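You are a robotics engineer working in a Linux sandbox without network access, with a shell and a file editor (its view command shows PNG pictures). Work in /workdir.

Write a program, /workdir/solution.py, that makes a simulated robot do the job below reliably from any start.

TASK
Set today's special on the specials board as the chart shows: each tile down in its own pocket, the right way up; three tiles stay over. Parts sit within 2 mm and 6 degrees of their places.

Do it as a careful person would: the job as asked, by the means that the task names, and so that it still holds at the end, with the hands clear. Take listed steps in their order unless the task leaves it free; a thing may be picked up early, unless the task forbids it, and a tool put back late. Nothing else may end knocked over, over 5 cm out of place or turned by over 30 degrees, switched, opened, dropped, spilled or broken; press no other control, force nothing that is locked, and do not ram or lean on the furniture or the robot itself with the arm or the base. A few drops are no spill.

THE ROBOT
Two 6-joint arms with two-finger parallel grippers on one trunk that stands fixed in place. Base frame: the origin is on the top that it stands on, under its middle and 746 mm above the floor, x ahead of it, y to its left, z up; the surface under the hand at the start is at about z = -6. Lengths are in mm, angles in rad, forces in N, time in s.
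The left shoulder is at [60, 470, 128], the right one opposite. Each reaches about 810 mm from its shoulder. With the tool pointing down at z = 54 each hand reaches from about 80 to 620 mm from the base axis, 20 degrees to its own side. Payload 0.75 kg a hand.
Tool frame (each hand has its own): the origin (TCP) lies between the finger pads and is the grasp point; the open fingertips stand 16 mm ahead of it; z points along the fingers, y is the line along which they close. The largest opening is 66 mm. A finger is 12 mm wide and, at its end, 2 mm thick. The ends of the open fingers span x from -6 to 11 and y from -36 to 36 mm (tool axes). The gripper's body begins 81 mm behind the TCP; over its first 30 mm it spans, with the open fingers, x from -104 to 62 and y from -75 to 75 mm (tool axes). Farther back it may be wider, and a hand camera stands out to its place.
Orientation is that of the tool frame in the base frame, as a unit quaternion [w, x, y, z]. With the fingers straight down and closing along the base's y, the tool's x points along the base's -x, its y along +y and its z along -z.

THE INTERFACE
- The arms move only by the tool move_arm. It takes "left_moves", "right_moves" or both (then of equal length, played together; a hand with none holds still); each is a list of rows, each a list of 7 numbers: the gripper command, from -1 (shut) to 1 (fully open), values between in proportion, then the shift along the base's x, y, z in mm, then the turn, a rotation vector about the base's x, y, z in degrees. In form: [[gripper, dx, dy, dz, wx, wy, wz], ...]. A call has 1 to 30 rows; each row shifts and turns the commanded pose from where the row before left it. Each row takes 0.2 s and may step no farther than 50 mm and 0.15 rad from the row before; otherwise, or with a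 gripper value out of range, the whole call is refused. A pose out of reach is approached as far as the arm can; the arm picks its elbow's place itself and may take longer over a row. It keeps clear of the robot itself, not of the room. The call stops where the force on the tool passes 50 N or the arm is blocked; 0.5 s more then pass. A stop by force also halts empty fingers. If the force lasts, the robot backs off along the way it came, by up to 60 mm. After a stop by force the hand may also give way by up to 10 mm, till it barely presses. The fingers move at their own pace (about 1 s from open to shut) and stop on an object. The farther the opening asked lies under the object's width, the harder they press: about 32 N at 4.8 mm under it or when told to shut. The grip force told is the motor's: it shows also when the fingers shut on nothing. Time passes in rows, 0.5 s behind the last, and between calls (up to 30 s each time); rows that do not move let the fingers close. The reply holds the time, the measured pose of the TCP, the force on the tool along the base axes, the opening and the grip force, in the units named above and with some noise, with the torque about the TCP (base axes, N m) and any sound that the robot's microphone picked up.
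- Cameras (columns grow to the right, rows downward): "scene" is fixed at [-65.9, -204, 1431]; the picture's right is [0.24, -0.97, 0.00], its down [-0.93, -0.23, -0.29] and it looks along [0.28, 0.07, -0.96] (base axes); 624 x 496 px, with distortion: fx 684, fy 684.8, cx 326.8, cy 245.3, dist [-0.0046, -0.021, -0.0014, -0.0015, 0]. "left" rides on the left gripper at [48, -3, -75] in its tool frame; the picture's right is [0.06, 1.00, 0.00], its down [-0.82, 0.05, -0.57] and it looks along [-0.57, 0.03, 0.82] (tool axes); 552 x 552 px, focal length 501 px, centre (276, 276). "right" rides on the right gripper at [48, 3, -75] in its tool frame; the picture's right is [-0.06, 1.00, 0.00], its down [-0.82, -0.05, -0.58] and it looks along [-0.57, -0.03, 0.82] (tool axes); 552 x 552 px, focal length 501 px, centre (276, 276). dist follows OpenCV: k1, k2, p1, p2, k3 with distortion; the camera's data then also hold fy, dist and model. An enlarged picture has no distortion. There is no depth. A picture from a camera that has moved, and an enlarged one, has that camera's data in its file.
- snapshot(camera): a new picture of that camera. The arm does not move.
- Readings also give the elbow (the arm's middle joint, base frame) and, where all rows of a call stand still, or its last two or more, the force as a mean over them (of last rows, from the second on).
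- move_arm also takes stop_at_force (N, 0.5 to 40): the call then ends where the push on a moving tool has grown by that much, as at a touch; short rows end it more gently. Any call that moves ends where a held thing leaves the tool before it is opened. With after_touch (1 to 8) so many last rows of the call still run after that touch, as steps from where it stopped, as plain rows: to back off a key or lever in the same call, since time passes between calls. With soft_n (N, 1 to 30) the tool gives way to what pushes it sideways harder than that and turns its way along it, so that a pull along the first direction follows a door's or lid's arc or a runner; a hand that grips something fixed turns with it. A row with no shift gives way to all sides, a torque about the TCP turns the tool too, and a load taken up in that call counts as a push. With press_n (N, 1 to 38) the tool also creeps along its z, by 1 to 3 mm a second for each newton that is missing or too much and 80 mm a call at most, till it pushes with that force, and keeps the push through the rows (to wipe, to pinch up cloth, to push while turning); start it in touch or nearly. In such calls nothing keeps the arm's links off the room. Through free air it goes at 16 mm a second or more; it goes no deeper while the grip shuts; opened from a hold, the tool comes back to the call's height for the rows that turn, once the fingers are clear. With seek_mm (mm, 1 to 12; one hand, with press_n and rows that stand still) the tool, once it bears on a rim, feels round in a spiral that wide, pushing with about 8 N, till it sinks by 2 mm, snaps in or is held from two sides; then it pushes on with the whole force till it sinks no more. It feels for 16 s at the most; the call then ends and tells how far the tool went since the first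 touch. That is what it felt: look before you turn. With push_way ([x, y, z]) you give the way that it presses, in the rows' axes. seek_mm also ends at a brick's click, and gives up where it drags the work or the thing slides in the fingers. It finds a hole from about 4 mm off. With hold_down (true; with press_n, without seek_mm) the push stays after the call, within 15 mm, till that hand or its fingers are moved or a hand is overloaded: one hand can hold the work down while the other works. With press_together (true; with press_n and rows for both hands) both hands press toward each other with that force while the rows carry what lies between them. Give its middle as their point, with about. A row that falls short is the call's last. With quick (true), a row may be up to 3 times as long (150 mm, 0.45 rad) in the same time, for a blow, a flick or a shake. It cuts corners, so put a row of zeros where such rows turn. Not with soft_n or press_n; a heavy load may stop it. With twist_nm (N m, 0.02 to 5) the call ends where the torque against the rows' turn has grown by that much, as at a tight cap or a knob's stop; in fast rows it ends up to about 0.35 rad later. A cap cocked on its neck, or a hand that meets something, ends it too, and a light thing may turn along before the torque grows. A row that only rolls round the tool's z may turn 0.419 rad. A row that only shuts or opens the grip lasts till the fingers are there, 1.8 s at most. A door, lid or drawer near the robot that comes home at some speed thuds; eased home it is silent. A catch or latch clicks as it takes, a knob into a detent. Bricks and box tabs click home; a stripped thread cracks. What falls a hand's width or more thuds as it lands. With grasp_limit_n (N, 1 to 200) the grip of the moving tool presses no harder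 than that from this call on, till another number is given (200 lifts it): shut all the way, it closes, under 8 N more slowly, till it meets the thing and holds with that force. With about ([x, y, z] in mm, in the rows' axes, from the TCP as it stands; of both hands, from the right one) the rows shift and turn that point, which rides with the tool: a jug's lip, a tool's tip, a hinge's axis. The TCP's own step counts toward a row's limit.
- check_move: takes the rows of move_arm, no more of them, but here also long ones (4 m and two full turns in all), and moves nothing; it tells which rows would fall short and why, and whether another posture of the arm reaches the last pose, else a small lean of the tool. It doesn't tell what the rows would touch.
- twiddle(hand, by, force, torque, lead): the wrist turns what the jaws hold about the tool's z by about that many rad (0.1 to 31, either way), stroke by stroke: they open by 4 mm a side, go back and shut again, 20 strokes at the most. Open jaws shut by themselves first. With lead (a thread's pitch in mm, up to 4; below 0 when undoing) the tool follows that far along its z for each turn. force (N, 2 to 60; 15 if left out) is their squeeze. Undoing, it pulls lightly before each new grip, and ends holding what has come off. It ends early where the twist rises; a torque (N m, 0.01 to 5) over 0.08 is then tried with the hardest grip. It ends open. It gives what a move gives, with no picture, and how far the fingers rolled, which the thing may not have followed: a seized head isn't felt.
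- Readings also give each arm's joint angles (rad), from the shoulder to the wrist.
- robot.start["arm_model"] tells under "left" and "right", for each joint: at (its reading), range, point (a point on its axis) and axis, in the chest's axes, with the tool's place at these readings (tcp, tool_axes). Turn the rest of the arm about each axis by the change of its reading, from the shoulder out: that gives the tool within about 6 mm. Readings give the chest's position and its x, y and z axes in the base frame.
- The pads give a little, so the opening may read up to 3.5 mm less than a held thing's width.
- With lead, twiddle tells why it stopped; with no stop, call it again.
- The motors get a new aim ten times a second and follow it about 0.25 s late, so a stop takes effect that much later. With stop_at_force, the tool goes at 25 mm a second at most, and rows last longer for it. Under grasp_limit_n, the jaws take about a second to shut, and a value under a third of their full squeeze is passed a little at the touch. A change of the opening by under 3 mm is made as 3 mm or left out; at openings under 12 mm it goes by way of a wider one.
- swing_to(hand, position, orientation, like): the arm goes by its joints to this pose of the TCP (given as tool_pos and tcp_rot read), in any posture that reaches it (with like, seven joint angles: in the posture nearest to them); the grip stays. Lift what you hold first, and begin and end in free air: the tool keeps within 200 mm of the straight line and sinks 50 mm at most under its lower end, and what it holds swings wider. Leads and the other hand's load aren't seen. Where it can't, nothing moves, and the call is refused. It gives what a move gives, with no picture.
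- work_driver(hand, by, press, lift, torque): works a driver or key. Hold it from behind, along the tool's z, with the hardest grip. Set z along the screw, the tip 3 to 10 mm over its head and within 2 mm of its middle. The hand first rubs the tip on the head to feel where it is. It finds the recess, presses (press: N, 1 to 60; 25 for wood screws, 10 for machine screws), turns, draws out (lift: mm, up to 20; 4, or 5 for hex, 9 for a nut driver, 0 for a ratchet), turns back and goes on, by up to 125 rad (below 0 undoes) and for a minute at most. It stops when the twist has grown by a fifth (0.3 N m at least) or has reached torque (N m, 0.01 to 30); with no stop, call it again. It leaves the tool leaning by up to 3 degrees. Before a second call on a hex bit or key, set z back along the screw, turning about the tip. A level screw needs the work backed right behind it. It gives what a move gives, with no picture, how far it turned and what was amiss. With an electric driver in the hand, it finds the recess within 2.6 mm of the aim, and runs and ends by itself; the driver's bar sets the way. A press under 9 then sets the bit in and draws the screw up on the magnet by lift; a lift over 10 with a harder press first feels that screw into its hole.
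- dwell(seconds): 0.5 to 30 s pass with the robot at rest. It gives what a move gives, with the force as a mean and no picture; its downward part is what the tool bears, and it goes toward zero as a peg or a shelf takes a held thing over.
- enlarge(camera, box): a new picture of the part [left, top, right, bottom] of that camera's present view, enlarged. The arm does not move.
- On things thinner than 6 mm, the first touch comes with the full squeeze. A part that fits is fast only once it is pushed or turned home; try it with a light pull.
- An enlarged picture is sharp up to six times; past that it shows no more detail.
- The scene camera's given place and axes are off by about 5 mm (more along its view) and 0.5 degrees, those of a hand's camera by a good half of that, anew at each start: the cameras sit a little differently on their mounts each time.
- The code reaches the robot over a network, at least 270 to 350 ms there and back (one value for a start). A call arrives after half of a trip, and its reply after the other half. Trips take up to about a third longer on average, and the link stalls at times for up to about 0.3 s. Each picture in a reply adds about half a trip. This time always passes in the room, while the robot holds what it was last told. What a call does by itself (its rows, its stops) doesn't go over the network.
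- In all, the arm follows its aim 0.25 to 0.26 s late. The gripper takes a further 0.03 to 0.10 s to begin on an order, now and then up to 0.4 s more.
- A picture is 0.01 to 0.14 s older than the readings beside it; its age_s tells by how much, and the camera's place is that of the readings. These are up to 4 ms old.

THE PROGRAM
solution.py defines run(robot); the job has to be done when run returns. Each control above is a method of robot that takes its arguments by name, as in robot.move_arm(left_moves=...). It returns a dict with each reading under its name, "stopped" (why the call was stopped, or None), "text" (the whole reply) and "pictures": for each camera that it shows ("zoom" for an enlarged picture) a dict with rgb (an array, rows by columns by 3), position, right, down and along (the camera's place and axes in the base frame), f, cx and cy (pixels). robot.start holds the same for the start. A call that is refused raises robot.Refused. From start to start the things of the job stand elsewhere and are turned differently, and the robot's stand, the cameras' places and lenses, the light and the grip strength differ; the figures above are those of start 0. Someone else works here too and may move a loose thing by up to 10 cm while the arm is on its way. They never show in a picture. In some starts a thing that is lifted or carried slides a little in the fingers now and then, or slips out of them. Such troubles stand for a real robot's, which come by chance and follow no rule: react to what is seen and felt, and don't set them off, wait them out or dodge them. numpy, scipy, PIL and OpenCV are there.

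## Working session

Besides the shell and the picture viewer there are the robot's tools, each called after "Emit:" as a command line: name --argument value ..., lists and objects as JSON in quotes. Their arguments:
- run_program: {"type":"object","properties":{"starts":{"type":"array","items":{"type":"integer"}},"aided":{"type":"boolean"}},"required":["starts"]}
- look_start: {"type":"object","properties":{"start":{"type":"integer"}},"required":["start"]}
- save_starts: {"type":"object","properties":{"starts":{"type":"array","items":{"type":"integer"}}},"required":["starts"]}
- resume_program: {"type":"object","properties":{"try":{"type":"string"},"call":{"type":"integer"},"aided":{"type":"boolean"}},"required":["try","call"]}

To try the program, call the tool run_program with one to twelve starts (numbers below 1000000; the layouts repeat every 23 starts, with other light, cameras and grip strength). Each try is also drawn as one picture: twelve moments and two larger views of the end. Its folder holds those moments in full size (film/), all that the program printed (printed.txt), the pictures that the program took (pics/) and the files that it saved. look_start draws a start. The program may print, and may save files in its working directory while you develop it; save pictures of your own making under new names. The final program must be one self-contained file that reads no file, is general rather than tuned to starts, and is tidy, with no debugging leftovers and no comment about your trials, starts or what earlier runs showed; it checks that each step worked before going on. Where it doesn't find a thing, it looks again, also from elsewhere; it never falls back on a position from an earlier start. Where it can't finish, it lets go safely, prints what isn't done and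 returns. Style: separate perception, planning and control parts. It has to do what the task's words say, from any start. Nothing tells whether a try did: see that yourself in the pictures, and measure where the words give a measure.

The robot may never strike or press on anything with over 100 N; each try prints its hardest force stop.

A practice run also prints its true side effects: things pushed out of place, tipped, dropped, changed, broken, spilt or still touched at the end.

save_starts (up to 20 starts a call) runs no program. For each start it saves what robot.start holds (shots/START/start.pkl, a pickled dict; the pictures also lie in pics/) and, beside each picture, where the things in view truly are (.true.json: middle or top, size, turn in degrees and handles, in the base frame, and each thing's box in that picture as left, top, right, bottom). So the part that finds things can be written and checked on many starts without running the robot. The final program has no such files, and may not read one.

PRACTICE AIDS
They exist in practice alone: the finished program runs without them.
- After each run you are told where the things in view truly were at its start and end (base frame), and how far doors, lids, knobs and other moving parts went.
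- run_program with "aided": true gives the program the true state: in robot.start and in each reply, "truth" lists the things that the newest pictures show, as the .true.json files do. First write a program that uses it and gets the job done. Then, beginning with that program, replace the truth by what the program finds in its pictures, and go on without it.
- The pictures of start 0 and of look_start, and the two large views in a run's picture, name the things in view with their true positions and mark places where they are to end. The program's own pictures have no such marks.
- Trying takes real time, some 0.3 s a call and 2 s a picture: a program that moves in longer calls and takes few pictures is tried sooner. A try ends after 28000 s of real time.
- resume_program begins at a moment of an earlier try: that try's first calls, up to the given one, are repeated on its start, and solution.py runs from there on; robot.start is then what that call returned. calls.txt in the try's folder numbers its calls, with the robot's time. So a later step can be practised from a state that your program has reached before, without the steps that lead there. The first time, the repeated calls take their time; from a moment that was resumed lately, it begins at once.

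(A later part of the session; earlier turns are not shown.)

Emit:
run_program --starts '[0,6,11,13,21,8]' --aided true

```text
start 0: the program ran to its end; ended at 194 s after 129 calls; force stops 0; side effects: none; picture: runs/005_start0/film.png
truly, at the start (base frame, mm): specials board middle [370.0, -24.0, 4.0], turned -88.0 degrees; letter tile middle [258.0, 358.0, 12.0], turned 150.0 degrees; letter tile middle [449.0, 289.0, 12.0], turned -94.0 degrees; letter tile middle [294.0, -235.0, 12.0], turned -6.0 degrees; letter tile middle [531.0, -346.0, 12.0], turned -26.0 degrees; letter tile middle [322.0, 178.0, 12.0], turned -128.0 degrees; letter tile middle [415.0, 201.0, 12.0], turned 35.0 degrees; letter tile middle [176.0, 251.0, 8.0], turned 30.0 degrees; letter tile middle [300.0, -329.0, 12.0], turned -98.0 degrees; letter tile middle [581.0, -435.0, 7.0], turned 57.0 degrees; letter tile middle [192.0, 144.0, 8.0], turned 66.0 degrees; letter tile middle [392.0, -313.0, 12.0], turned -89.0 degrees; price tile middle [312.0, -501.0, 2.0], turned 32.0 degrees; price tile middle [538.0, -267.0, 12.0], turned -29.0 degrees; price tile middle [454.0, 353.0, 12.0], turned -78.0 degrees; price tile middle [354.0, 297.0, 12.0], turned -172.0 degrees
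truly, at the end (base frame, mm): specials board middle [370.0, -24.0, 4.0], turned -88.0 degrees; letter tile middle [258.0, 358.0, 12.0], turned 150.0 degrees; letter tile middle [449.0, 289.0, 12.0], turned -94.0 degrees; letter tile middle [294.0, -235.0, 12.0], turned -6.0 degrees; letter tile middle [531.0, -346.0, 12.0], turned -26.0 degrees; letter tile middle [322.0, 178.0, 12.0], turned -128.0 degrees; letter tile middle [415.0, 201.0, 12.0], turned 35.0 degrees; letter tile middle [176.0, 251.0, 8.0], turned 30.0 degrees; letter tile middle [300.0, -329.0, 12.0], turned -98.0 degrees; letter tile middle [581.0, -435.0, 7.0], turned 57.0 degrees; letter tile middle [192.0, 144.0, 8.0], turned 66.0 degrees; letter tile middle [392.0, -313.0, 12.0], turned -89.0 degrees; price tile middle [312.0, -501.0, 2.0], turned 32.0 degrees; price tile middle [538.0, -267.0, 12.0], turned -29.0 degrees; price tile middle [454.0, 353.0, 12.0], turned -78.0 degrees; price tile middle [354.0, 297.0, 12.0], turned -172.0 degrees
.8  -1.2 -19.5  -3.2] None
left  75.2 [ -4.3 -31.6   5.4   0.5 -22.2  -2.4] None
unreachable [258. 358. 122.]
left  77.7 [ -2.8  -3.5  17.8  -5.3 -28.4  14.3] None
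left  80.8 [ -6.    2.1 -10.2   2.7 -15.    0.8] None
left  83.2 [  3.6 -19.5  14.4  -2.2 -22.9   3.9] None
left  88.7 [ -8.5  -2.5  -2.1   3.5 -20.5   7.9] None
left  91.4 [  3.4 -11.2  23.3   0.9 -31.9   6.7] None
left  95.1 [ -6.7 -12.7   4.   -0.2 -19.2  -4.3] None
left park 98.2 [ 12.7 -12.6  25.2   0.1 -18.3   4.1] None
right chart 102.7 [ -3.7  -6.5 -11.2  -7.  -14.8  10. ] None
right board 105.9 [  0.7 -16.1  15.7  -6.6 -23.1   4.6] None
right board 108.5 [ -4.4  -2.9 -21.3   9.2  -1.8 -11.1] None
right board 111.4 [  4.5 -12.3  -7.4  -3.8  -8.1  12.7] None
right board 113.5 [  1.4 -31.1  10.1  -6.8 -12.    4.6] None
right board 116.6 [ -1.7  -7.  -12.4   5.9  -6.3  -6.4] None
right board 120.0 [  3.1  -5.9 -14.3  -7.5  -4.   14.7] None
right board 122.5 [ -1.  -38.4  15.6   1.2 -17.6  -2.4] None
right board 124.5 [  5.5 -30.1  10.2  -0.9 -12.   -6. ] None
right board 126.9 [ -6.8 -24.1   7.   14.  -15.  -13.1] None
right board 131.1 [  5.2  -8.8  -9.6   4.3 -12.1  10.5] None
right board 135.1 [ -0.5 -21.4   0.1  10.2  -4.8  -8.5] None
right board 138.8 [  5.1 -20.2   3.5  -4.9  -9.6   8.2] None
right board 140.7 [ -1.7  -7.1 -15.5   9.2  -4.7  -8. ] None
right board 144.0 [  4.7  -4.8 -17.    0.1  -5.8  -5.4] None
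right board 146.7 [-11.8 -16.2  14.2  27.  -18.5 -24.1] None
right board 149.9 [  1.6  -2.1 -21.9  -7.4   1.3   9.8] None
right board 153.3 [ -4.8 -22.7  -1.1  14.6  -4.4 -14.3] None
right pre 154.4 [ 3.3  0.5 -0.  13.2 -1.7  0.1] None
right lash 155.6 [ -3.2 -26.8 -11.5   6.  -10.9  -6.4] None
right pre 157.5 [  0.3 -26.2 -15.3   4.   -8.8   0.4] None
right lash 158.6 [ 3.4 -3.   3.3  8.7 -3.2  3.9] None
right pre 160.2 [  4.1 -28.1   4.5   1.9  -2.   -5.1] None
right lash 161.4 [ -3.5  -6.7 -12.4   9.3 -12.1   2.8] None
right pre 163.1 [ -4.1  -3.1 -16.1  13.2 -10.9   0.3] None
right lash 164.2 [  0.2 -27.2   3.7   7.4  -1.1  -6.4] None
right  166.0 [ -6.5 -26.8 -14.7   8.3   1.5  -7.1] None
right  169.3 [ -1.6 -23.5  11.1  -0.9 -15.9  12.9] None
right  172.2 [  1.3  -6.8 -12.5   2.8  -8.   -3.8] None
right  175.5 [ 15.5 -19.1  12.3  -7.8 -15.5  25.4] None
right  180.8 [ -1.4  -5.1 -20.    2.7   1.4  -7.8] None
right  185.9 [ 11.4 -26.3  11.5  -6.  -16.   21.4] None
right  191.0 [  7.1 -11.4   6.6   5.7  -1.4  -3.7] None
right park 194.1 [ 7.5 -3.5  4.4  5.3 -2.4 -0.7] None

start 6: the program ran to its end; ended at 191 s after 129 calls; force stops 0; side effects: none; picture: runs/005_start6/film.png
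truly, at the start (base frame, mm): specials board middle [360.0, 49.0, 7.0], turned -92.0 degrees; letter tile middle [355.0, 547.0, 11.0], turned -119.0 degrees; letter tile middle [567.0, 383.0, 12.0], turned 30.0 degrees; letter tile middle [275.0, -162.0, 15.0], turned -12.0 degrees; letter tile middle [417.0, -327.0, 15.0], turned 74.0 degrees; letter tile middle [390.0, 268.0, 15.0], turned 96.0 degrees; letter tile middle [483.0, 267.0, 15.0], turned 162.0 degrees; letter tile middle [297.0, 432.0, 15.0], turned 96.0 degrees; letter tile middle [267.0, -287.0, 15.0], turned 84.0 degrees; letter tile middle [406.0, -420.0, 5.0], turned -14.0 degrees; letter tile middle [293.0, 337.0, 15.0], turned -125.0 degrees; letter tile middle [363.0, -251.0, 15.0], turned -95.0 degrees; price tile middle [269.0, -425.0, 5.0], turned 11.0 degrees; price tile middle [506.0, -155.0, 15.0], turned 18.0 degrees; price tile middle [486.0, 488.0, 15.0], turned 66.0 degrees; price tile middle [398.0, 389.0, 15.0], turned 180.0 degrees
truly, at the end (base frame, mm): specials board middle [360.0, 49.0, 7.0], turned -92.0 degrees; letter tile middle [355.0, 547.0, 11.0], turned -119.0 degrees; letter tile middle [567.0, 383.0, 12.0], turned 30.0 degrees; letter tile middle [275.0, -162.0, 15.0], turned -12.0 degrees; letter tile middle [417.0, -327.0, 15.0], turned 74.0 degrees; letter tile middle [390.0, 268.0, 15.0], turned 96.0 degrees; letter tile middle [483.0, 267.0, 15.0], turned 162.0 degrees; letter tile middle [297.0, 432.0, 15.0], turned 96.0 degrees; letter tile middle [267.0, -287.0, 15.0], turned 84.0 degrees; letter tile middle [406.0, -420.0, 5.0], turned -14.0 degrees; letter tile middle [293.0, 337.0, 15.0], turned -125.0 degrees; letter tile middle [363.0, -251.0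, 15.0], turned -95.0 degrees; price tile middle [269.0, -425.0, 5.0], turned 11.0 degrees; price tile middle [506.0, -155.0, 15.0], turned 18.0 degrees; price tile middle [486.0, 488.0, 15.0], turned 66.0 degrees; price tile middle [398.0, 389.0, 15.0], turned 180.0 degrees
  1.4 -18.   -6. ] None
left  82.5 [ -5.1 -25.9   2.    3.8 -17.5  -2.6] None
left  85.3 [ -5.   -8.3  11.7  -1.7 -21.6  -3.9] None
left  90.3 [  3.7 -10.    6.   -0.7 -24.4  13.5] None
left  93.2 [  4.7 -26.4  26.3  -0.8 -29.5  13.6] None
unreachable [483. 267. 125.]
left  97.3 [ -8.5  -4.8  -4.1   3.7 -18.4  -7.8] None
left  101.4 [ -8.4  -9.   19.2   0.6 -24.6  12.9] None
left  106.5 [  7.  -15.1   5.2  -0.3 -18.4  -4.8] None
left park 109.5 [ 11.9  -9.4  21.3  -0.4 -18.3   1.5] None
right chart 114.0 [ -8.   -6.5  -7.    0.  -16.1  12.8] None
right board 116.5 [ -4.6  -4.9   9.4  14.2 -18.1  -5.5] None
right board 118.2 [  3.3  -7.2  -6.5  -1.  -12.3  -5.2] None
right board 120.9 [  6.5 -24.9   8.2  -6.5 -14.3   0.8] None
right board 123.0 [  2.2  -1.2   5.   -9.2 -20.9  20.9] None
right board 126.0 [ -7.9 -12.1   4.4  13.4 -14.3 -10.9] None
right board 127.9 [  1.    4.9 -20.9  -5.4  -7.6  16.8] None
right board 131.0 [  0.6  -3.  -10.2  -7.9 -18.2  18.6] None
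right board 133.4 [  1.3  -4.4 -14.4   6.   -6.2  -3.2] None
right board 135.7 [ -0.6 -20.1   1.4  -5.  -15.6  13.3] None
right board 137.8 [  5.5  -9.4  -6.   -6.7 -13.8  -5.9] None
right board 140.0 [ -7.2 -25.1   9.    5.3 -11.7  -6.3] None
right board 142.1 [ -1.9   2.3  -3.8  -0.8 -13.6  11.1] None
right board 144.8 [  5.3  -3.3 -19.   -4.6  -6.4  -3.7] None
right board 146.8 [ -4.3 -27.5   3.5   2.3  -3.3  -4.1] None
right board 148.9 [ -8.  -25.5   2.1   7.7 -14.4  -7.3] None
right board 152.2 [  5.  -14.6   4.1  -9.6 -15.8  23.2] None
right board 155.3 [ -1.9   3.  -26.9   5.8   0.8  -7.8] None
right pre 156.5 [-0.5 -2.1  0.5  8.7 -9.6  6.2] None
right lash 157.5 [ -3.9 -26.4 -19.5   1.9  -8.9  -5.2] None
right pre 159.0 [ -4.3 -26.5 -18.9   2.4 -14.5  -5.3] None
right lash 160.1 [ 1.2 -0.8 -2.   7.1 -3.  10.1] None
right pre 161.6 [  0.6 -27.6  -1.1   4.2  -0.9  -7.3] None
right lash 162.6 [ -1.9  -1.2 -17.1   5.6 -13.3   8.4] None
right pre 164.1 [ -2.9  -1.1 -17.7   9.2 -13.6   6.2] None
right lash 165.2 [  0.8 -27.5  -2.    4.6  -5.1  -7.8] None
right  166.8 [ -4.3 -25.4  -5.4   5.8  -1.   -3.4] None
right  170.3 [  5.7 -20.2   5.2  -1.4 -11.6  12.9] None
right  173.8 [ -6.3   0.9 -17.9   4.6  -7.5  -8.4] None
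right  175.9 [ 10.8 -11.9   5.2   1.9 -13.3  13.4] None
right  179.6 [ -3.4  -0.2 -12.6   0.4 -10.2  10.1] None
right  182.9 [  8.    2.2 -17.4  -1.3  -8.4  18.5] None
right  188.1 [ -6.  -11.2   9.    1.2  -9.9  -1.4] None
right park 191.2 [ 1.4 -9.9 10.6  2.4 -9.8 -8.2] None

start 11: the program ran to its end; ended at 200 s after 129 calls; force stops 0; side effects: none; picture: runs/005_start11/film.png
truly, at the start (base frame, mm): specials board middle [381.0, 65.0, 9.0], turned -94.0 degrees; letter tile middle [251.0, 460.0, 17.0], turned 154.0 degrees; letter tile middle [470.0, 344.0, 17.0], turned 2.0 degrees; letter tile middle [277.0, -164.0, 17.0], turned -10.0 degrees; letter tile middle [422.0, -248.0, 17.0], turned 5.0 degrees; letter tile middle [520.0, 274.0, 17.0], turned -178.0 degrees; letter tile middle [218.0, 364.0, 7.0], turned -180.0 degrees; letter tile middle [305.0, -235.0, 17.0], turned 42.0 degrees; letter tile middle [559.0, -331.0, 7.0], turned -32.0 degrees; letter tile middle [325.0, 245.0, 17.0], turned -74.0 degrees; letter tile middle [368.0, -249.0, 17.0], turned -93.0 degrees; price tile middle [256.0, -373.0, 17.0], turned -9.0 degrees; price tile middle [562.0, -235.0, 7.0], turned -86.0 degrees; price tile middle [463.0, 509.0, 17.0], turned 87.0 degrees; price tile middle [397.0, 382.0, 17.0], turned -173.0 degrees; spare letter tile middle [372.0, -161.0, 17.0], turned -92.0 degrees
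truly, at the end (base frame, mm): specials board middle [381.0, 65.0, 9.0], turned -94.0 degrees; letter tile middle [251.0, 460.0, 17.0], turned 154.0 degrees; letter tile middle [470.0, 344.0, 17.0], turned 2.0 degrees; letter tile middle [277.0, -164.0, 17.0], turned -10.0 degrees; letter tile middle [422.0, -248.0, 17.0], turned 5.0 degrees; letter tile middle [352.0, 307.0, 17.0], turned 126.0 degrees; letter tile middle [520.0, 274.0, 17.0], turned -178.0 degrees; letter tile middle [218.0, 364.0, 7.0], turned -180.0 degrees; letter tile middle [305.0, -235.0, 17.0], turned 42.0 degrees; letter tile middle [559.0, -331.0, 7.0], turned -32.0 degrees; letter tile middle [325.0, 245.0, 17.0], turned -74.0 degrees; letter tile middle [368.0, -249.0, 17.0], turned -93.0 degrees; price tile middle [256.0, -373.0, 17.0], turned -9.0 degrees; price tile middle [562.0, -235.0, 7.0], turned -86.0 degrees; price tile middle [463.0, 509.0, 17.0], turned 87.0 degrees; price tile middle [397.0, 382.0, 17.0], turned -173.0 degrees
6.8 [  6.3 -18.7   2.4  -5.6 -10.3  -0.8] None
left  78.6 [ -5.2 -15.2 -13.   -2.4  -7.4  -1.2] None
left  85.5 [  1.1  -6.6  13.4  -5.2 -18.4  19.1] None
left  90.6 [ 12.   -1.9  -6.3  -2.7 -15.1   3. ] None
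left  96.4 [  7.4  -2.1 -11.3   1.4  -8.2  -7.4] None
left  99.6 [ 12.4 -12.3  13.3   2.  -19.6   9.9] None
left  103.6 [ 11.9   6.2 -10.6   1.  -17.2  15.5] None
left  106.1 [  8.6 -16.9  22.3  -0.9 -19.3  25.6] None
left park 109.2 [  9.9 -12.1  16.8  -1.6 -19.3  -1.5] None
right chart 113.7 [ -8.8 -10.3   1.1   0.4 -16.6  14. ] None
right board 118.2 [ -2.6  -8.    0.3   5.9 -18.9  -4.1] None
right board 121.6 [  3.1 -27.    4.8 -10.6  -7.   20.9] None
right board 124.8 [  2.2  -3.9 -11.9   0.5  -4.5  -3.7] None
right board 126.6 [  0.3 -34.9  20.3   4.3 -22.   -2.8] None
right board 129.9 [  2.3  -7.7  -0.    6.1 -21.5   7.6] None
right board 132.2 [ -7.5 -15.3   8.1  10.1 -16.8   4.7] None
right board 135.7 [ -7.2 -36.1  18.8  -4.4 -16.7  -2.2] None
right board 137.8 [ -2.9 -26.    8.8   8.1 -19.5  -2.9] None
right board 140.1 [  4.5 -25.8   9.6   1.6 -10.6  11.1] None
right board 142.9 [ -1.  -11.5   0.7  -3.6 -11.4  11. ] None
right board 145.8 [ -3.7 -40.6  26.4   9.7 -12.4 -11.6] None
right board 148.3 [  7.9 -30.   21.5  -8.8 -24.6   1.2] None
right board 150.7 [ 0.8 -5.8 -7.2  5.7 -5.9 12.7] None
right board 153.0 [ -2.7 -16.7   8.8   6.8 -23.3  -1.2] None
right board 156.4 [ -2.8 -29.5   7.4   3.8 -12.3  -3.6] None
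right board 161.2 [  5.4  -8.3  -2.6   0.5 -13.7  12.9] None
right board 165.6 [ -2.2 -14.9  12.6  -3.7 -17.5  -6.8] None
right pre 166.8 [ 4.6 -5.1  4.3  4.5 -7.4  9.2] None
right lash 167.9 [  2.3 -41.    5.1  -2.9 -21.6  -1.1] None
right pre 169.4 [ -0.4 -38.7   0.8  -6.  -17.6   1.6] None
right lash 170.5 [  4.2 -10.   17.3   1.3 -15.3  10.7] None
right pre 172.1 [  6.7 -35.2   9.3  -6.4  -7.3  -0.4] None
right lash 173.2 [  0.7  -9.4   0.4   1.1 -23.6  15.8] None
right pre 174.7 [  2.2 -10.3   2.4  -0.9 -21.6  14. ] None
right lash 175.8 [  5.8 -36.5  12.7  -7.5  -9.4  -0.5] None
right  177.6 [ -2.  -37.1   9.5  -2.4 -12.3  -1. ] None
right  181.2 [  2.5 -20.8   5.8   4.1 -10.9   6.6] None
right  183.4 [ -5.6  -1.4 -14.4   2.5  -3.2 -11.5] None
right  185.7 [  5.  -13.3  -2.8   0.2  -3.8  -4.5] None
right  189.0 [ -3.5   4.8 -27.8   3.6   4.    9.8] None
right  191.9 [  6.  -19.5   8.8   1.3 -15.5  12.3] None
right  197.1 [ -7.8 -19.   14.    0.8 -10.8  -6.6] None
right park 200.2 [ 14.2  -7.7   9.1  -3.  -10.1   6.1] None

start 13: the program ran to its end; ended at 217 s after 130 calls; force stops 0; side effects: none; picture: runs/005_start13/film.png
truly, at the start (base frame, mm): specials board middle [364.0, 52.0, 3.0], turned -94.0 degrees; letter tile middle [249.0, 506.0, 11.0], turned 138.0 degrees; letter tile middle [494.0, 382.0, 11.0], turned -97.0 degrees; letter tile middle [263.0, -165.0, 11.0], turned -11.0 degrees; letter tile middle [504.0, -248.0, 11.0], turned 177.0 degrees; letter tile middle [372.0, 302.0, 11.0], turned 35.0 degrees; letter tile middle [450.0, 254.0, 11.0], turned 22.0 degrees; letter tile middle [224.0, 397.0, 6.0], turned -174.0 degrees; letter tile middle [286.0, -300.0, 11.0], turned 35.0 degrees; letter tile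 middle [403.0, -392.0, 11.0], turned 85.0 degrees; letter tile middle [293.0, 356.0, 11.0], turned 116.0 degrees; letter tile middle [353.0, -252.0, 11.0], turned -94.0 degrees; price tile middle [431.0, -167.0, 11.0], turned -45.0 degrees; price tile middle [479.0, 448.0, 11.0], turned 22.0 degrees; price tile middle [400.0, 395.0, 11.0], turned -175.0 degrees; spare letter tile middle [359.0, -164.0, 11.0], turned -93.0 degrees
truly, at the end (base frame, mm): specials board middle [364.0, 52.0, 3.0], turned -94.0 degrees; letter tile middle [249.0, 506.0, 11.0], turned 138.0 degrees; letter tile middle [494.0, 382.0, 11.0], turned -97.0 degrees; letter tile middle [263.0, -165.0, 11.0], turned -11.0 degrees; letter tile middle [504.0, -248.0, 11.0], turned 177.0 degrees; letter tile middle [372.0, 302.0, 11.0], turned 35.0 degrees; letter tile middle [450.0, 254.0, 11.0], turned 22.0 degrees; letter tile middle [224.0, 397.0, 6.0], turned -174.0 degrees; letter tile middle [286.0, -300.0, 11.0], turned 35.0 degrees; letter tile middle [403.0, -392.0, 11.0], turned 85.0 degrees; letter tile middle [293.0, 356.0, 11.0], turned 116.0 degrees; letter tile middle [353.0, -252.0, 11.0], turned -94.0 degrees; price tile middle [240.0, -434.0, 1.0], turned 132.0 degrees; price tile middle [431.0, -167.0, 11.0], turned -45.0 degrees; price tile middle [479.0, 448.0, 11.0], turned 22.0 degrees; price tile middle [400.0, 395.0, 11.0], turned -175.0 degrees
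h 88.2 [  4.9 -23.5  10.4  -6.8 -14.4  -3.5] None
left  90.1 [ -3.  -24.3  -3.5  -2.5 -16.6   1.3] None
left  96.6 [ -5.3  -4.8  17.6   2.1 -25.4  13.4] None
left  103.9 [  6.5   0.   -7.5  -1.  -18.1  -9.7] None
left  108.6 [  6.6 -17.7   9.5   3.5 -19.3   9.7] None
left  110.6 [  6.5   7.9 -27.2   3.8   1.6  -4.8] None
left  116.9 [ -7.   -8.8  20.3   1.2 -26.5  -4.7] None
left  121.1 [ 11.7  -4.4  -0.6  -2.9 -14.6  14.9] None
left park 124.2 [ 17.  -14.2  16.9  -2.5 -14.2   1.9] None
right chart 128.8 [ -6.1  -5.1  -5.9  -3.8 -13.4  13.8] None
right board 131.4 [  6.   -4.2   3.5   4.  -13.8  11.6] None
right board 134.0 [ -2.5 -21.5   9.5  -4.1 -13.7   4. ] None
right board 136.4 [  1.4  -9.2  -2.2  -3.8 -14.9  14.7] None
right board 138.0 [  3.3 -37.8  21.7  -0.9 -22.9  14.8] None
right board 141.2 [ -3.6 -23.4  14.9  -0.2 -13.9  -1.6] None
right board 143.6 [  1.3  -5.2  -5.8  -0.7 -12.6   7.9] None
right board 146.5 [  6.8 -26.2  11.6   1.8 -21.5  13.8] None
right board 148.5 [-2.4 -4.7 -6.8  2.8 -9.3 -1.5] None
right board 150.3 [ -1.4  -3.6 -12.4  -5.6  -3.5  10.8] None
right board 153.0 [ -6.8 -32.6   9.7  -4.5 -12.2  -6.1] None
right board 154.9 [ -3.4 -12.6   2.1   7.6 -19.4  -3.5] None
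right board 157.4 [  4.5 -25.    9.2 -13.5 -13.1  16.2] None
right board 160.9 [ -3.2  -6.8  -5.3   7.7 -10.8  -7.9] None
right board 164.2 [  4.9 -28.9  11.9   7.3 -11.6   3.5] None
right board 166.4 [  2.7  -3.4 -14.7 -10.3  -1.2   7.8] None
right board 168.7 [ -8.7 -28.2  20.5  10.1 -15.5 -13.1] None
right board 171.4 [ -8.2  -0.1 -17.   -3.7  -8.8  -6.5] None
right pre 172.5 [-0.9  4.5 -9.9  5.3 -1.1  1.5] None
right lash 173.6 [ -2.9 -30.  -12.3  -4.4 -18.4   1.8] None
right pre 175.3 [ -3.4 -32.1  -5.6  -1.9 -22.3  -5.5] None
right lash 176.6 [10.9  2.1 -2.1  3.  -9.4 14. ] None
right pre 178.4 [  8.2 -30.1   2.7  -2.5  -7.3   3.1] None
right lash 179.5 [ -3.8   1.8 -20.9   9.2  -8.4   6.8] None
right pre 181.1 [  0.3  -3.1 -14.2   5.6 -11.8   9.3] None
right lash 182.2 [  6.6 -35.7  11.   -2.9 -13.6  -2.2] None
right  184.3 [ -3.2 -36.1  12.3  -1.7 -12.2   0.5] None
right  187.8 [  8.7 -24.4  11.5  -2.1 -16.5  16. ] None
right  194.0 [ -6.   -9.9  -2.7  -0.6 -10.   -8. ] None
right  199.2 [  3.4 -15.9   9.   -1.6 -14.    6.8] None
right  202.1 [ -6.8   2.4 -16.9   2.   -4.4 -12.4] None
right  208.0 [  9.1  -1.9  -4.9  -3.  -13.5  12. ] None
right  213.3 [ -4.3 -16.7  10.2  -0.4  -7.4  -9.5] None
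right park 216.4 [  7.9 -15.3  18.5   0.6 -14.2  -5.7] None

start 21: the program ran to its end; ended at 200 s after 129 calls; force stops 0; side effects: none; picture: runs/005_start21/film.png
truly, at the start (base frame, mm): specials board middle [419.0, -23.0, 7.0], turned -93.0 degrees; letter tile middle [297.0, 355.0, 15.0], turned -54.0 degrees; letter tile middle [573.0, 295.0, 11.0], turned 39.0 degrees; letter tile middle [239.0, -303.0, 15.0], turned 1.0 degrees; letter tile middle [464.0, -359.0, 15.0], turned -141.0 degrees; letter tile middle [396.0, 159.0, 15.0], turned -168.0 degrees; letter tile middle [459.0, 171.0, 15.0], turned -7.0 degrees; letter tile middle [251.0, -381.0, 15.0], turned 99.0 degrees; letter tile middle [415.0, -515.0, 11.0], turned -69.0 degrees; letter tile middle [330.0, 196.0, 15.0], turned -151.0 degrees; letter tile middle [345.0, -369.0, 15.0], turned -82.0 degrees; price tile middle [237.0, -504.0, 15.0], turned 165.0 degrees; price tile middle [564.0, -329.0, 5.0], turned 163.0 degrees; price tile middle [537.0, 367.0, 15.0], turned -47.0 degrees; price tile middle [395.0, 282.0, 15.0], turned -176.0 degrees; spare letter tile middle [332.0, -281.0, 15.0], turned -81.0 degrees
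truly, at the end (base frame, mm): specials board middle [419.0, -23.0, 7.0], turned -93.0 degrees; letter tile middle [297.0, 355.0, 15.0], turned -54.0 degrees; letter tile middle [573.0, 295.0, 11.0], turned 39.0 degrees; letter tile middle [239.0, -303.0, 15.0], turned 1.0 degrees; letter tile middle [464.0, -359.0, 15.0], turned -141.0 degrees; letter tile middle [396.0, 159.0, 15.0], turned -168.0 degrees; letter tile middle [459.0, 171.0, 15.0], turned -7.0 degrees; letter tile middle [269.0, 288.0, 15.0], turned 103.0 degrees; letter tile middle [251.0, -381.0, 15.0], turned 99.0 degrees; letter tile middle [415.0, -515.0, 11.0], turned -69.0 degrees; letter tile middle [330.0, 196.0, 15.0], turned -151.0 degrees; letter tile middle [345.0, -369.0, 15.0], turned -82.0 degrees; price tile middle [237.0, -504.0, 15.0], turned 165.0 degrees; price tile middle [564.0, -329.0, 5.0], turned 163.0 degrees; price tile middle [537.0, 367.0, 15.0], turned -47.0 degrees; price tile middle [395.0, 282.0, 15.0], turned -176.0 degrees
3] None
left lash 73.1 [  6.2 -34.1  18.8  -7.2 -22.1   4.8] None
left  74.8 [  0.1 -30.5   4.8  -4.1 -22.5   3.6] None
left  77.2 [ -3.7  -9.1  13.9  -2.3 -26.3  15.9] None
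left  81.0 [ -3.2   4.5 -21.3  -1.2  -6.9  17.3] None
left  87.4 [  3.2 -24.9  14.3   1.5 -25.3  -3.4] None
left  92.8 [ -4.6   3.1  -7.8  -0.9 -17.8  18.2] None
left  97.8 [  4.1 -24.9  24.    0.4 -35.4  -3.3] None
left  101.4 [ -7.8 -19.9  31.   -0.3 -26.1  14.8] None
left park 104.4 [  9.8 -13.1  30.   -4.3 -24.5   4.8] None
right chart 109.0 [-5.1 -8.4 -6.9 -7.6 -9.4 12.4] None
right board 113.0 [ -6.9 -22.3  -0.4   5.3  -5.4 -15.2] None
right board 115.2 [ -8.6  -4.9 -14.8   3.9  -9.2   5.2] None
right board 118.3 [  5.4 -34.  -12.9 -12.2  -3.9  17.2] None
right board 120.9 [ -6.7 -43.3   9.    3.5 -16.8  -3.7] None
right board 123.3 [ -5.4 -16.6  -0.4  -1.9 -17.5  12. ] None
right board 125.4 [ -2.9 -39.5  11.5   2.4  -9.6  -4. ] None
right board 129.2 [  6.7 -30.9   0.4  -4.1  -3.3  -8.1] None
right board 132.7 [  6.5 -28.8   7.5  -4.9 -12.5  14.4] None
right board 135.5 [ -4.  -10.9  -7.9   5.7  -5.2 -11.1] None
right board 138.4 [ -1.6 -14.7   6.3  -8.8 -15.4  13. ] None
right board 140.6 [ -0.9 -40.2  14.2   5.5 -18.3   7.9] None
right board 142.5 [  1.3 -33.1  11.4 -18.4 -12.6  14. ] None
right board 146.0 [ -8.7 -25.9   5.6  10.   -9.1 -14. ] None
right board 148.1 [  2.3  -7.9 -13.7  -5.5  -4.5  -8.1] None
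right board 150.1 [ -4.5  -4.4 -21.2  12.4   2.5  -4.4] None
right board 153.2 [  1.4  -8.9   5.1   0.3 -13.    6.7] None
right board 156.4 [ -7.8  -8.3 -12.9   7.   -4.  -11. ] None
right pre 157.6 [-1.4 -5.8  2.6 12.3 -2.6 -1.5] None
right lash 158.6 [ -5.3 -29.8 -21.3   3.8  -1.6  -9.7] None
right pre 160.3 [ -5.4 -38.  -10.6  -0.4  -9.6  -6.4] None
right lash 161.3 [ 0.  -6.  -5.2 10.7  4.7  1.1] None
right pre 162.9 [  2.3 -32.9  -1.5  -2.8   3.5  -4.4] None
right lash 164.0 [ -8.2  -8.1 -17.6   7.3  -5.2   5.3] None
right pre 165.6 [ -6.9  -7.7 -14.9  12.8  -9.5   1.3] None
right lash 166.6 [  2.8 -32.8   3.    2.   -0.5  -8.2] None
right  168.5 [ -5.3 -31.1 -21.4   4.8   9.7  -6.3] None
right  171.6 [ -5.4 -17.1   3.9  -2.5  -9.   11.9] None
right  176.7 [ -2.1  -0.6 -21.2  -4.7   1.8  12.7] None
right  184.0 [10.2 -5.6 -3.9 -0.7 -1.5  0.8] None
right  189.7 [ -4.2  -5.8 -12.7  -1.7  -8.1   9.6] None
right  191.9 [  2.3 -25.6   4.4  -1.6  -3.4  10.4] None
right  196.9 [ -0.4 -13.6 -14.4   0.9  -3.3  -7.7] None
right park 200.1 [ 4.8 -6.7  3.4  0.7 -4.9 -7.4] None

start 8: the program ran to its end; ended at 199 s after 130 calls; force stops 0; side effects: none; picture: runs/005_start8/film.png
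truly, at the start (base frame, mm): specials board middle [405.0, -70.0, 9.0], turned -97.0 degrees; letter tile middle [469.0, 224.0, 17.0], turned -103.0 degrees; letter tile middle [261.0, -303.0, 17.0], turned -12.0 degrees; letter tile middle [450.0, -424.0, 17.0], turned -136.0 degrees; letter tile middle [312.0, 176.0, 17.0], turned 167.0 degrees; letter tile middle [468.0, 167.0, 17.0], turned 118.0 degrees; letter tile middle [202.0, 268.0, 13.0], turned -23.0 degrees; letter tile middle [159.0, -375.0, 7.0], turned 26.0 degrees; letter tile middle [426.0, -557.0, 13.0], turned -178.0 degrees; letter tile middle [239.0, 57.0, 7.0], turned 61.0 degrees; letter tile middle [349.0, -392.0, 17.0], turned -95.0 degrees; price tile middle [246.0, -434.0, 17.0], turned 106.0 degrees; price tile middle [426.0, -355.0, 17.0], turned -5.0 degrees; price tile middle [451.0, 302.0, 17.0], turned 114.0 degrees; price tile middle [377.0, 247.0, 17.0], turned 179.0 degrees; spare letter tile middle [356.0, -304.0, 17.0], turned -94.0 degrees
truly, at the end (base frame, mm): specials board middle [405.0, -70.0, 9.0], turned -97.0 degrees; letter tile middle [223.0, 365.0, 13.0], turned 171.0 degrees; letter tile middle [469.0, 224.0, 17.0], turned -103.0 degrees; letter tile middle [261.0, -303.0, 17.0], turned -12.0 degrees; letter tile middle [450.0, -424.0, 17.0], turned -136.0 degrees; letter tile middle [312.0, 176.0, 17.0], turned 167.0 degrees; letter tile middle [468.0, 167.0, 17.0], turned 118.0 degrees; letter tile middle [202.0, 268.0, 13.0], turned -23.0 degrees; letter tile middle [159.0, -375.0, 7.0], turned 26.0 degrees; letter tile middle [426.0, -557.0, 13.0], turned -178.0 degrees; letter tile middle [239.0, 57.0, 7.0], turned 61.0 degrees; letter tile middle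 [349.0, -392.0, 17.0], turned -95.0 degrees; price tile middle [246.0, -434.0, 17.0], turned 106.0 degrees; price tile middle [426.0, -355.0, 17.0], turned -5.0 degrees; price tile middle [451.0, 302.0, 17.0], turned 114.0 degrees; price tile middle [377.0, 247.0, 17.0], turned 179.0 degrees
e
left lash 74.1 [  8.7 -36.2  18.4  -7.3 -22.6   5. ] None
left  75.9 [ -0.2 -34.3  16.7  -4.6 -20.3  -0.1] None
left  77.8 [ -0.8 -29.8   8.9  -0.8 -22.4  -0.1] None
left  81.3 [  6.2 -18.9  12.7   2.9 -22.7  -1.1] None
left  91.3 [ -3.4  -7.1   6.8   3.7 -26.1  23.6] None
left  96.1 [ 12.2  -8.3  23.4   2.4 -33.3   5.9] None
left  99.7 [  6.1   8.3 -12.3   3.8 -16.9  17.6] None
left  104.1 [  7.8 -16.2  19.7  -1.9 -12.6  10.9] None
left park 107.2 [ 12.2  -9.7  25.7  -3.3 -23.9   7.2] None
right chart 111.7 [ -6.1 -14.8  -1.7  -3.3  -9.7   9.5] None
right board 114.4 [ -5.   -7.1 -12.    3.9   0.6  -5.6] None
right board 117.1 [ -3.5 -13.6   7.1   5.9 -10.  -16.7] None
right board 119.0 [ -6.2 -28.5   3.8   4.5  -7.7  -8.9] None
right board 121.4 [ -8.3 -29.7 -10.3   8.8  -2.5  -1.7] None
right board 123.8 [ -0.3  -2.5 -22.8  -1.4   5.9   3.6] None
right board 126.2 [-11.  -24.3   5.3  -2.   -7.4 -18.5] None
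right board 129.1 [ 5.  -4.4 -2.1 -8.2 -1.1  7.9] None
right board 131.1 [ -0.5  -4.8 -16.4   2.    2.7  -8.4] None
right board 133.8 [-12.8 -12.6   7.3  15.5 -14.7 -22.5] None
right board 135.5 [ -5.8   8.1 -21.1   0.9  -2.8   1.1] None
right board 139.1 [  2.9 -13.5   1.  -10.1 -10.1  11.6] None
right board 142.8 [-12.5 -20.4   1.3   7.8  -1.5 -20.9] None
right board 144.6 [  9.3  -0.4 -17.8  -7.4   0.1   7.1] None
right board 147.2 [ -3.9  -1.1 -22.6   6.1   1.2   6.8] None
right board 150.2 [  2.4  -4.7 -20.1  -2.9  -1.1 -12. ] None
right board 152.6 [ -3.4  -8.9 -13.    2.7  -2.2  -9.8] None
right board 154.9 [ -5.4 -35.    7.2   4.7 -11.6   4.9] None
right pre 156.0 [ 9.9 -9.4  3.9  4.9 -0.2  7. ] None
right lash 157.1 [ -0.6 -27.3 -15.7   2.4  -7.3  -5.4] None
right pre 158.9 [ -0.  -29.4  -8.   -1.7 -14.   -2.6] None
right lash 160.0 [ 0.5 -5.9  8.4  9.2 -8.6 -2.4] None
right pre 161.5 [  3.9 -26.6   2.1  -3.6  -3.9  -8.6] None
right lash 162.6 [ -6.4  -2.7 -16.3   7.6  -6.4   1.1] None
right pre 164.2 [ -4.2  -4.4 -16.1   4.3  -4.9   4.6] None
right lash 165.3 [  4.6 -31.1   5.1  -1.4  -5.6  -4. ] None
right  167.2 [ -0.4 -30.5 -11.6   0.   -0.6  -3.2] None
right  170.7 [ -1.6 -15.8   1.7  -2.3  -5.2  10. ] None
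right  175.2 [ -1.1  -8.  -16.4  -1.7   2.2   8.3] None
right  180.6 [ 6.5 -3.2  3.4 -0.9 -6.9 -8.9] None
right  187.0 [ -5.5   4.9 -25.3  -1.5   3.6   4.4] None
right  190.7 [  5.2 -16.6   1.2  -2.3  -5.9  -6.1] None
right  195.8 [ 10.1 -14.3  -8.8   0.9  -2.7  -5.9] None
right park 199.0 [  6.   -7.7   2.1   1.5   0.4 -10.1] None
```

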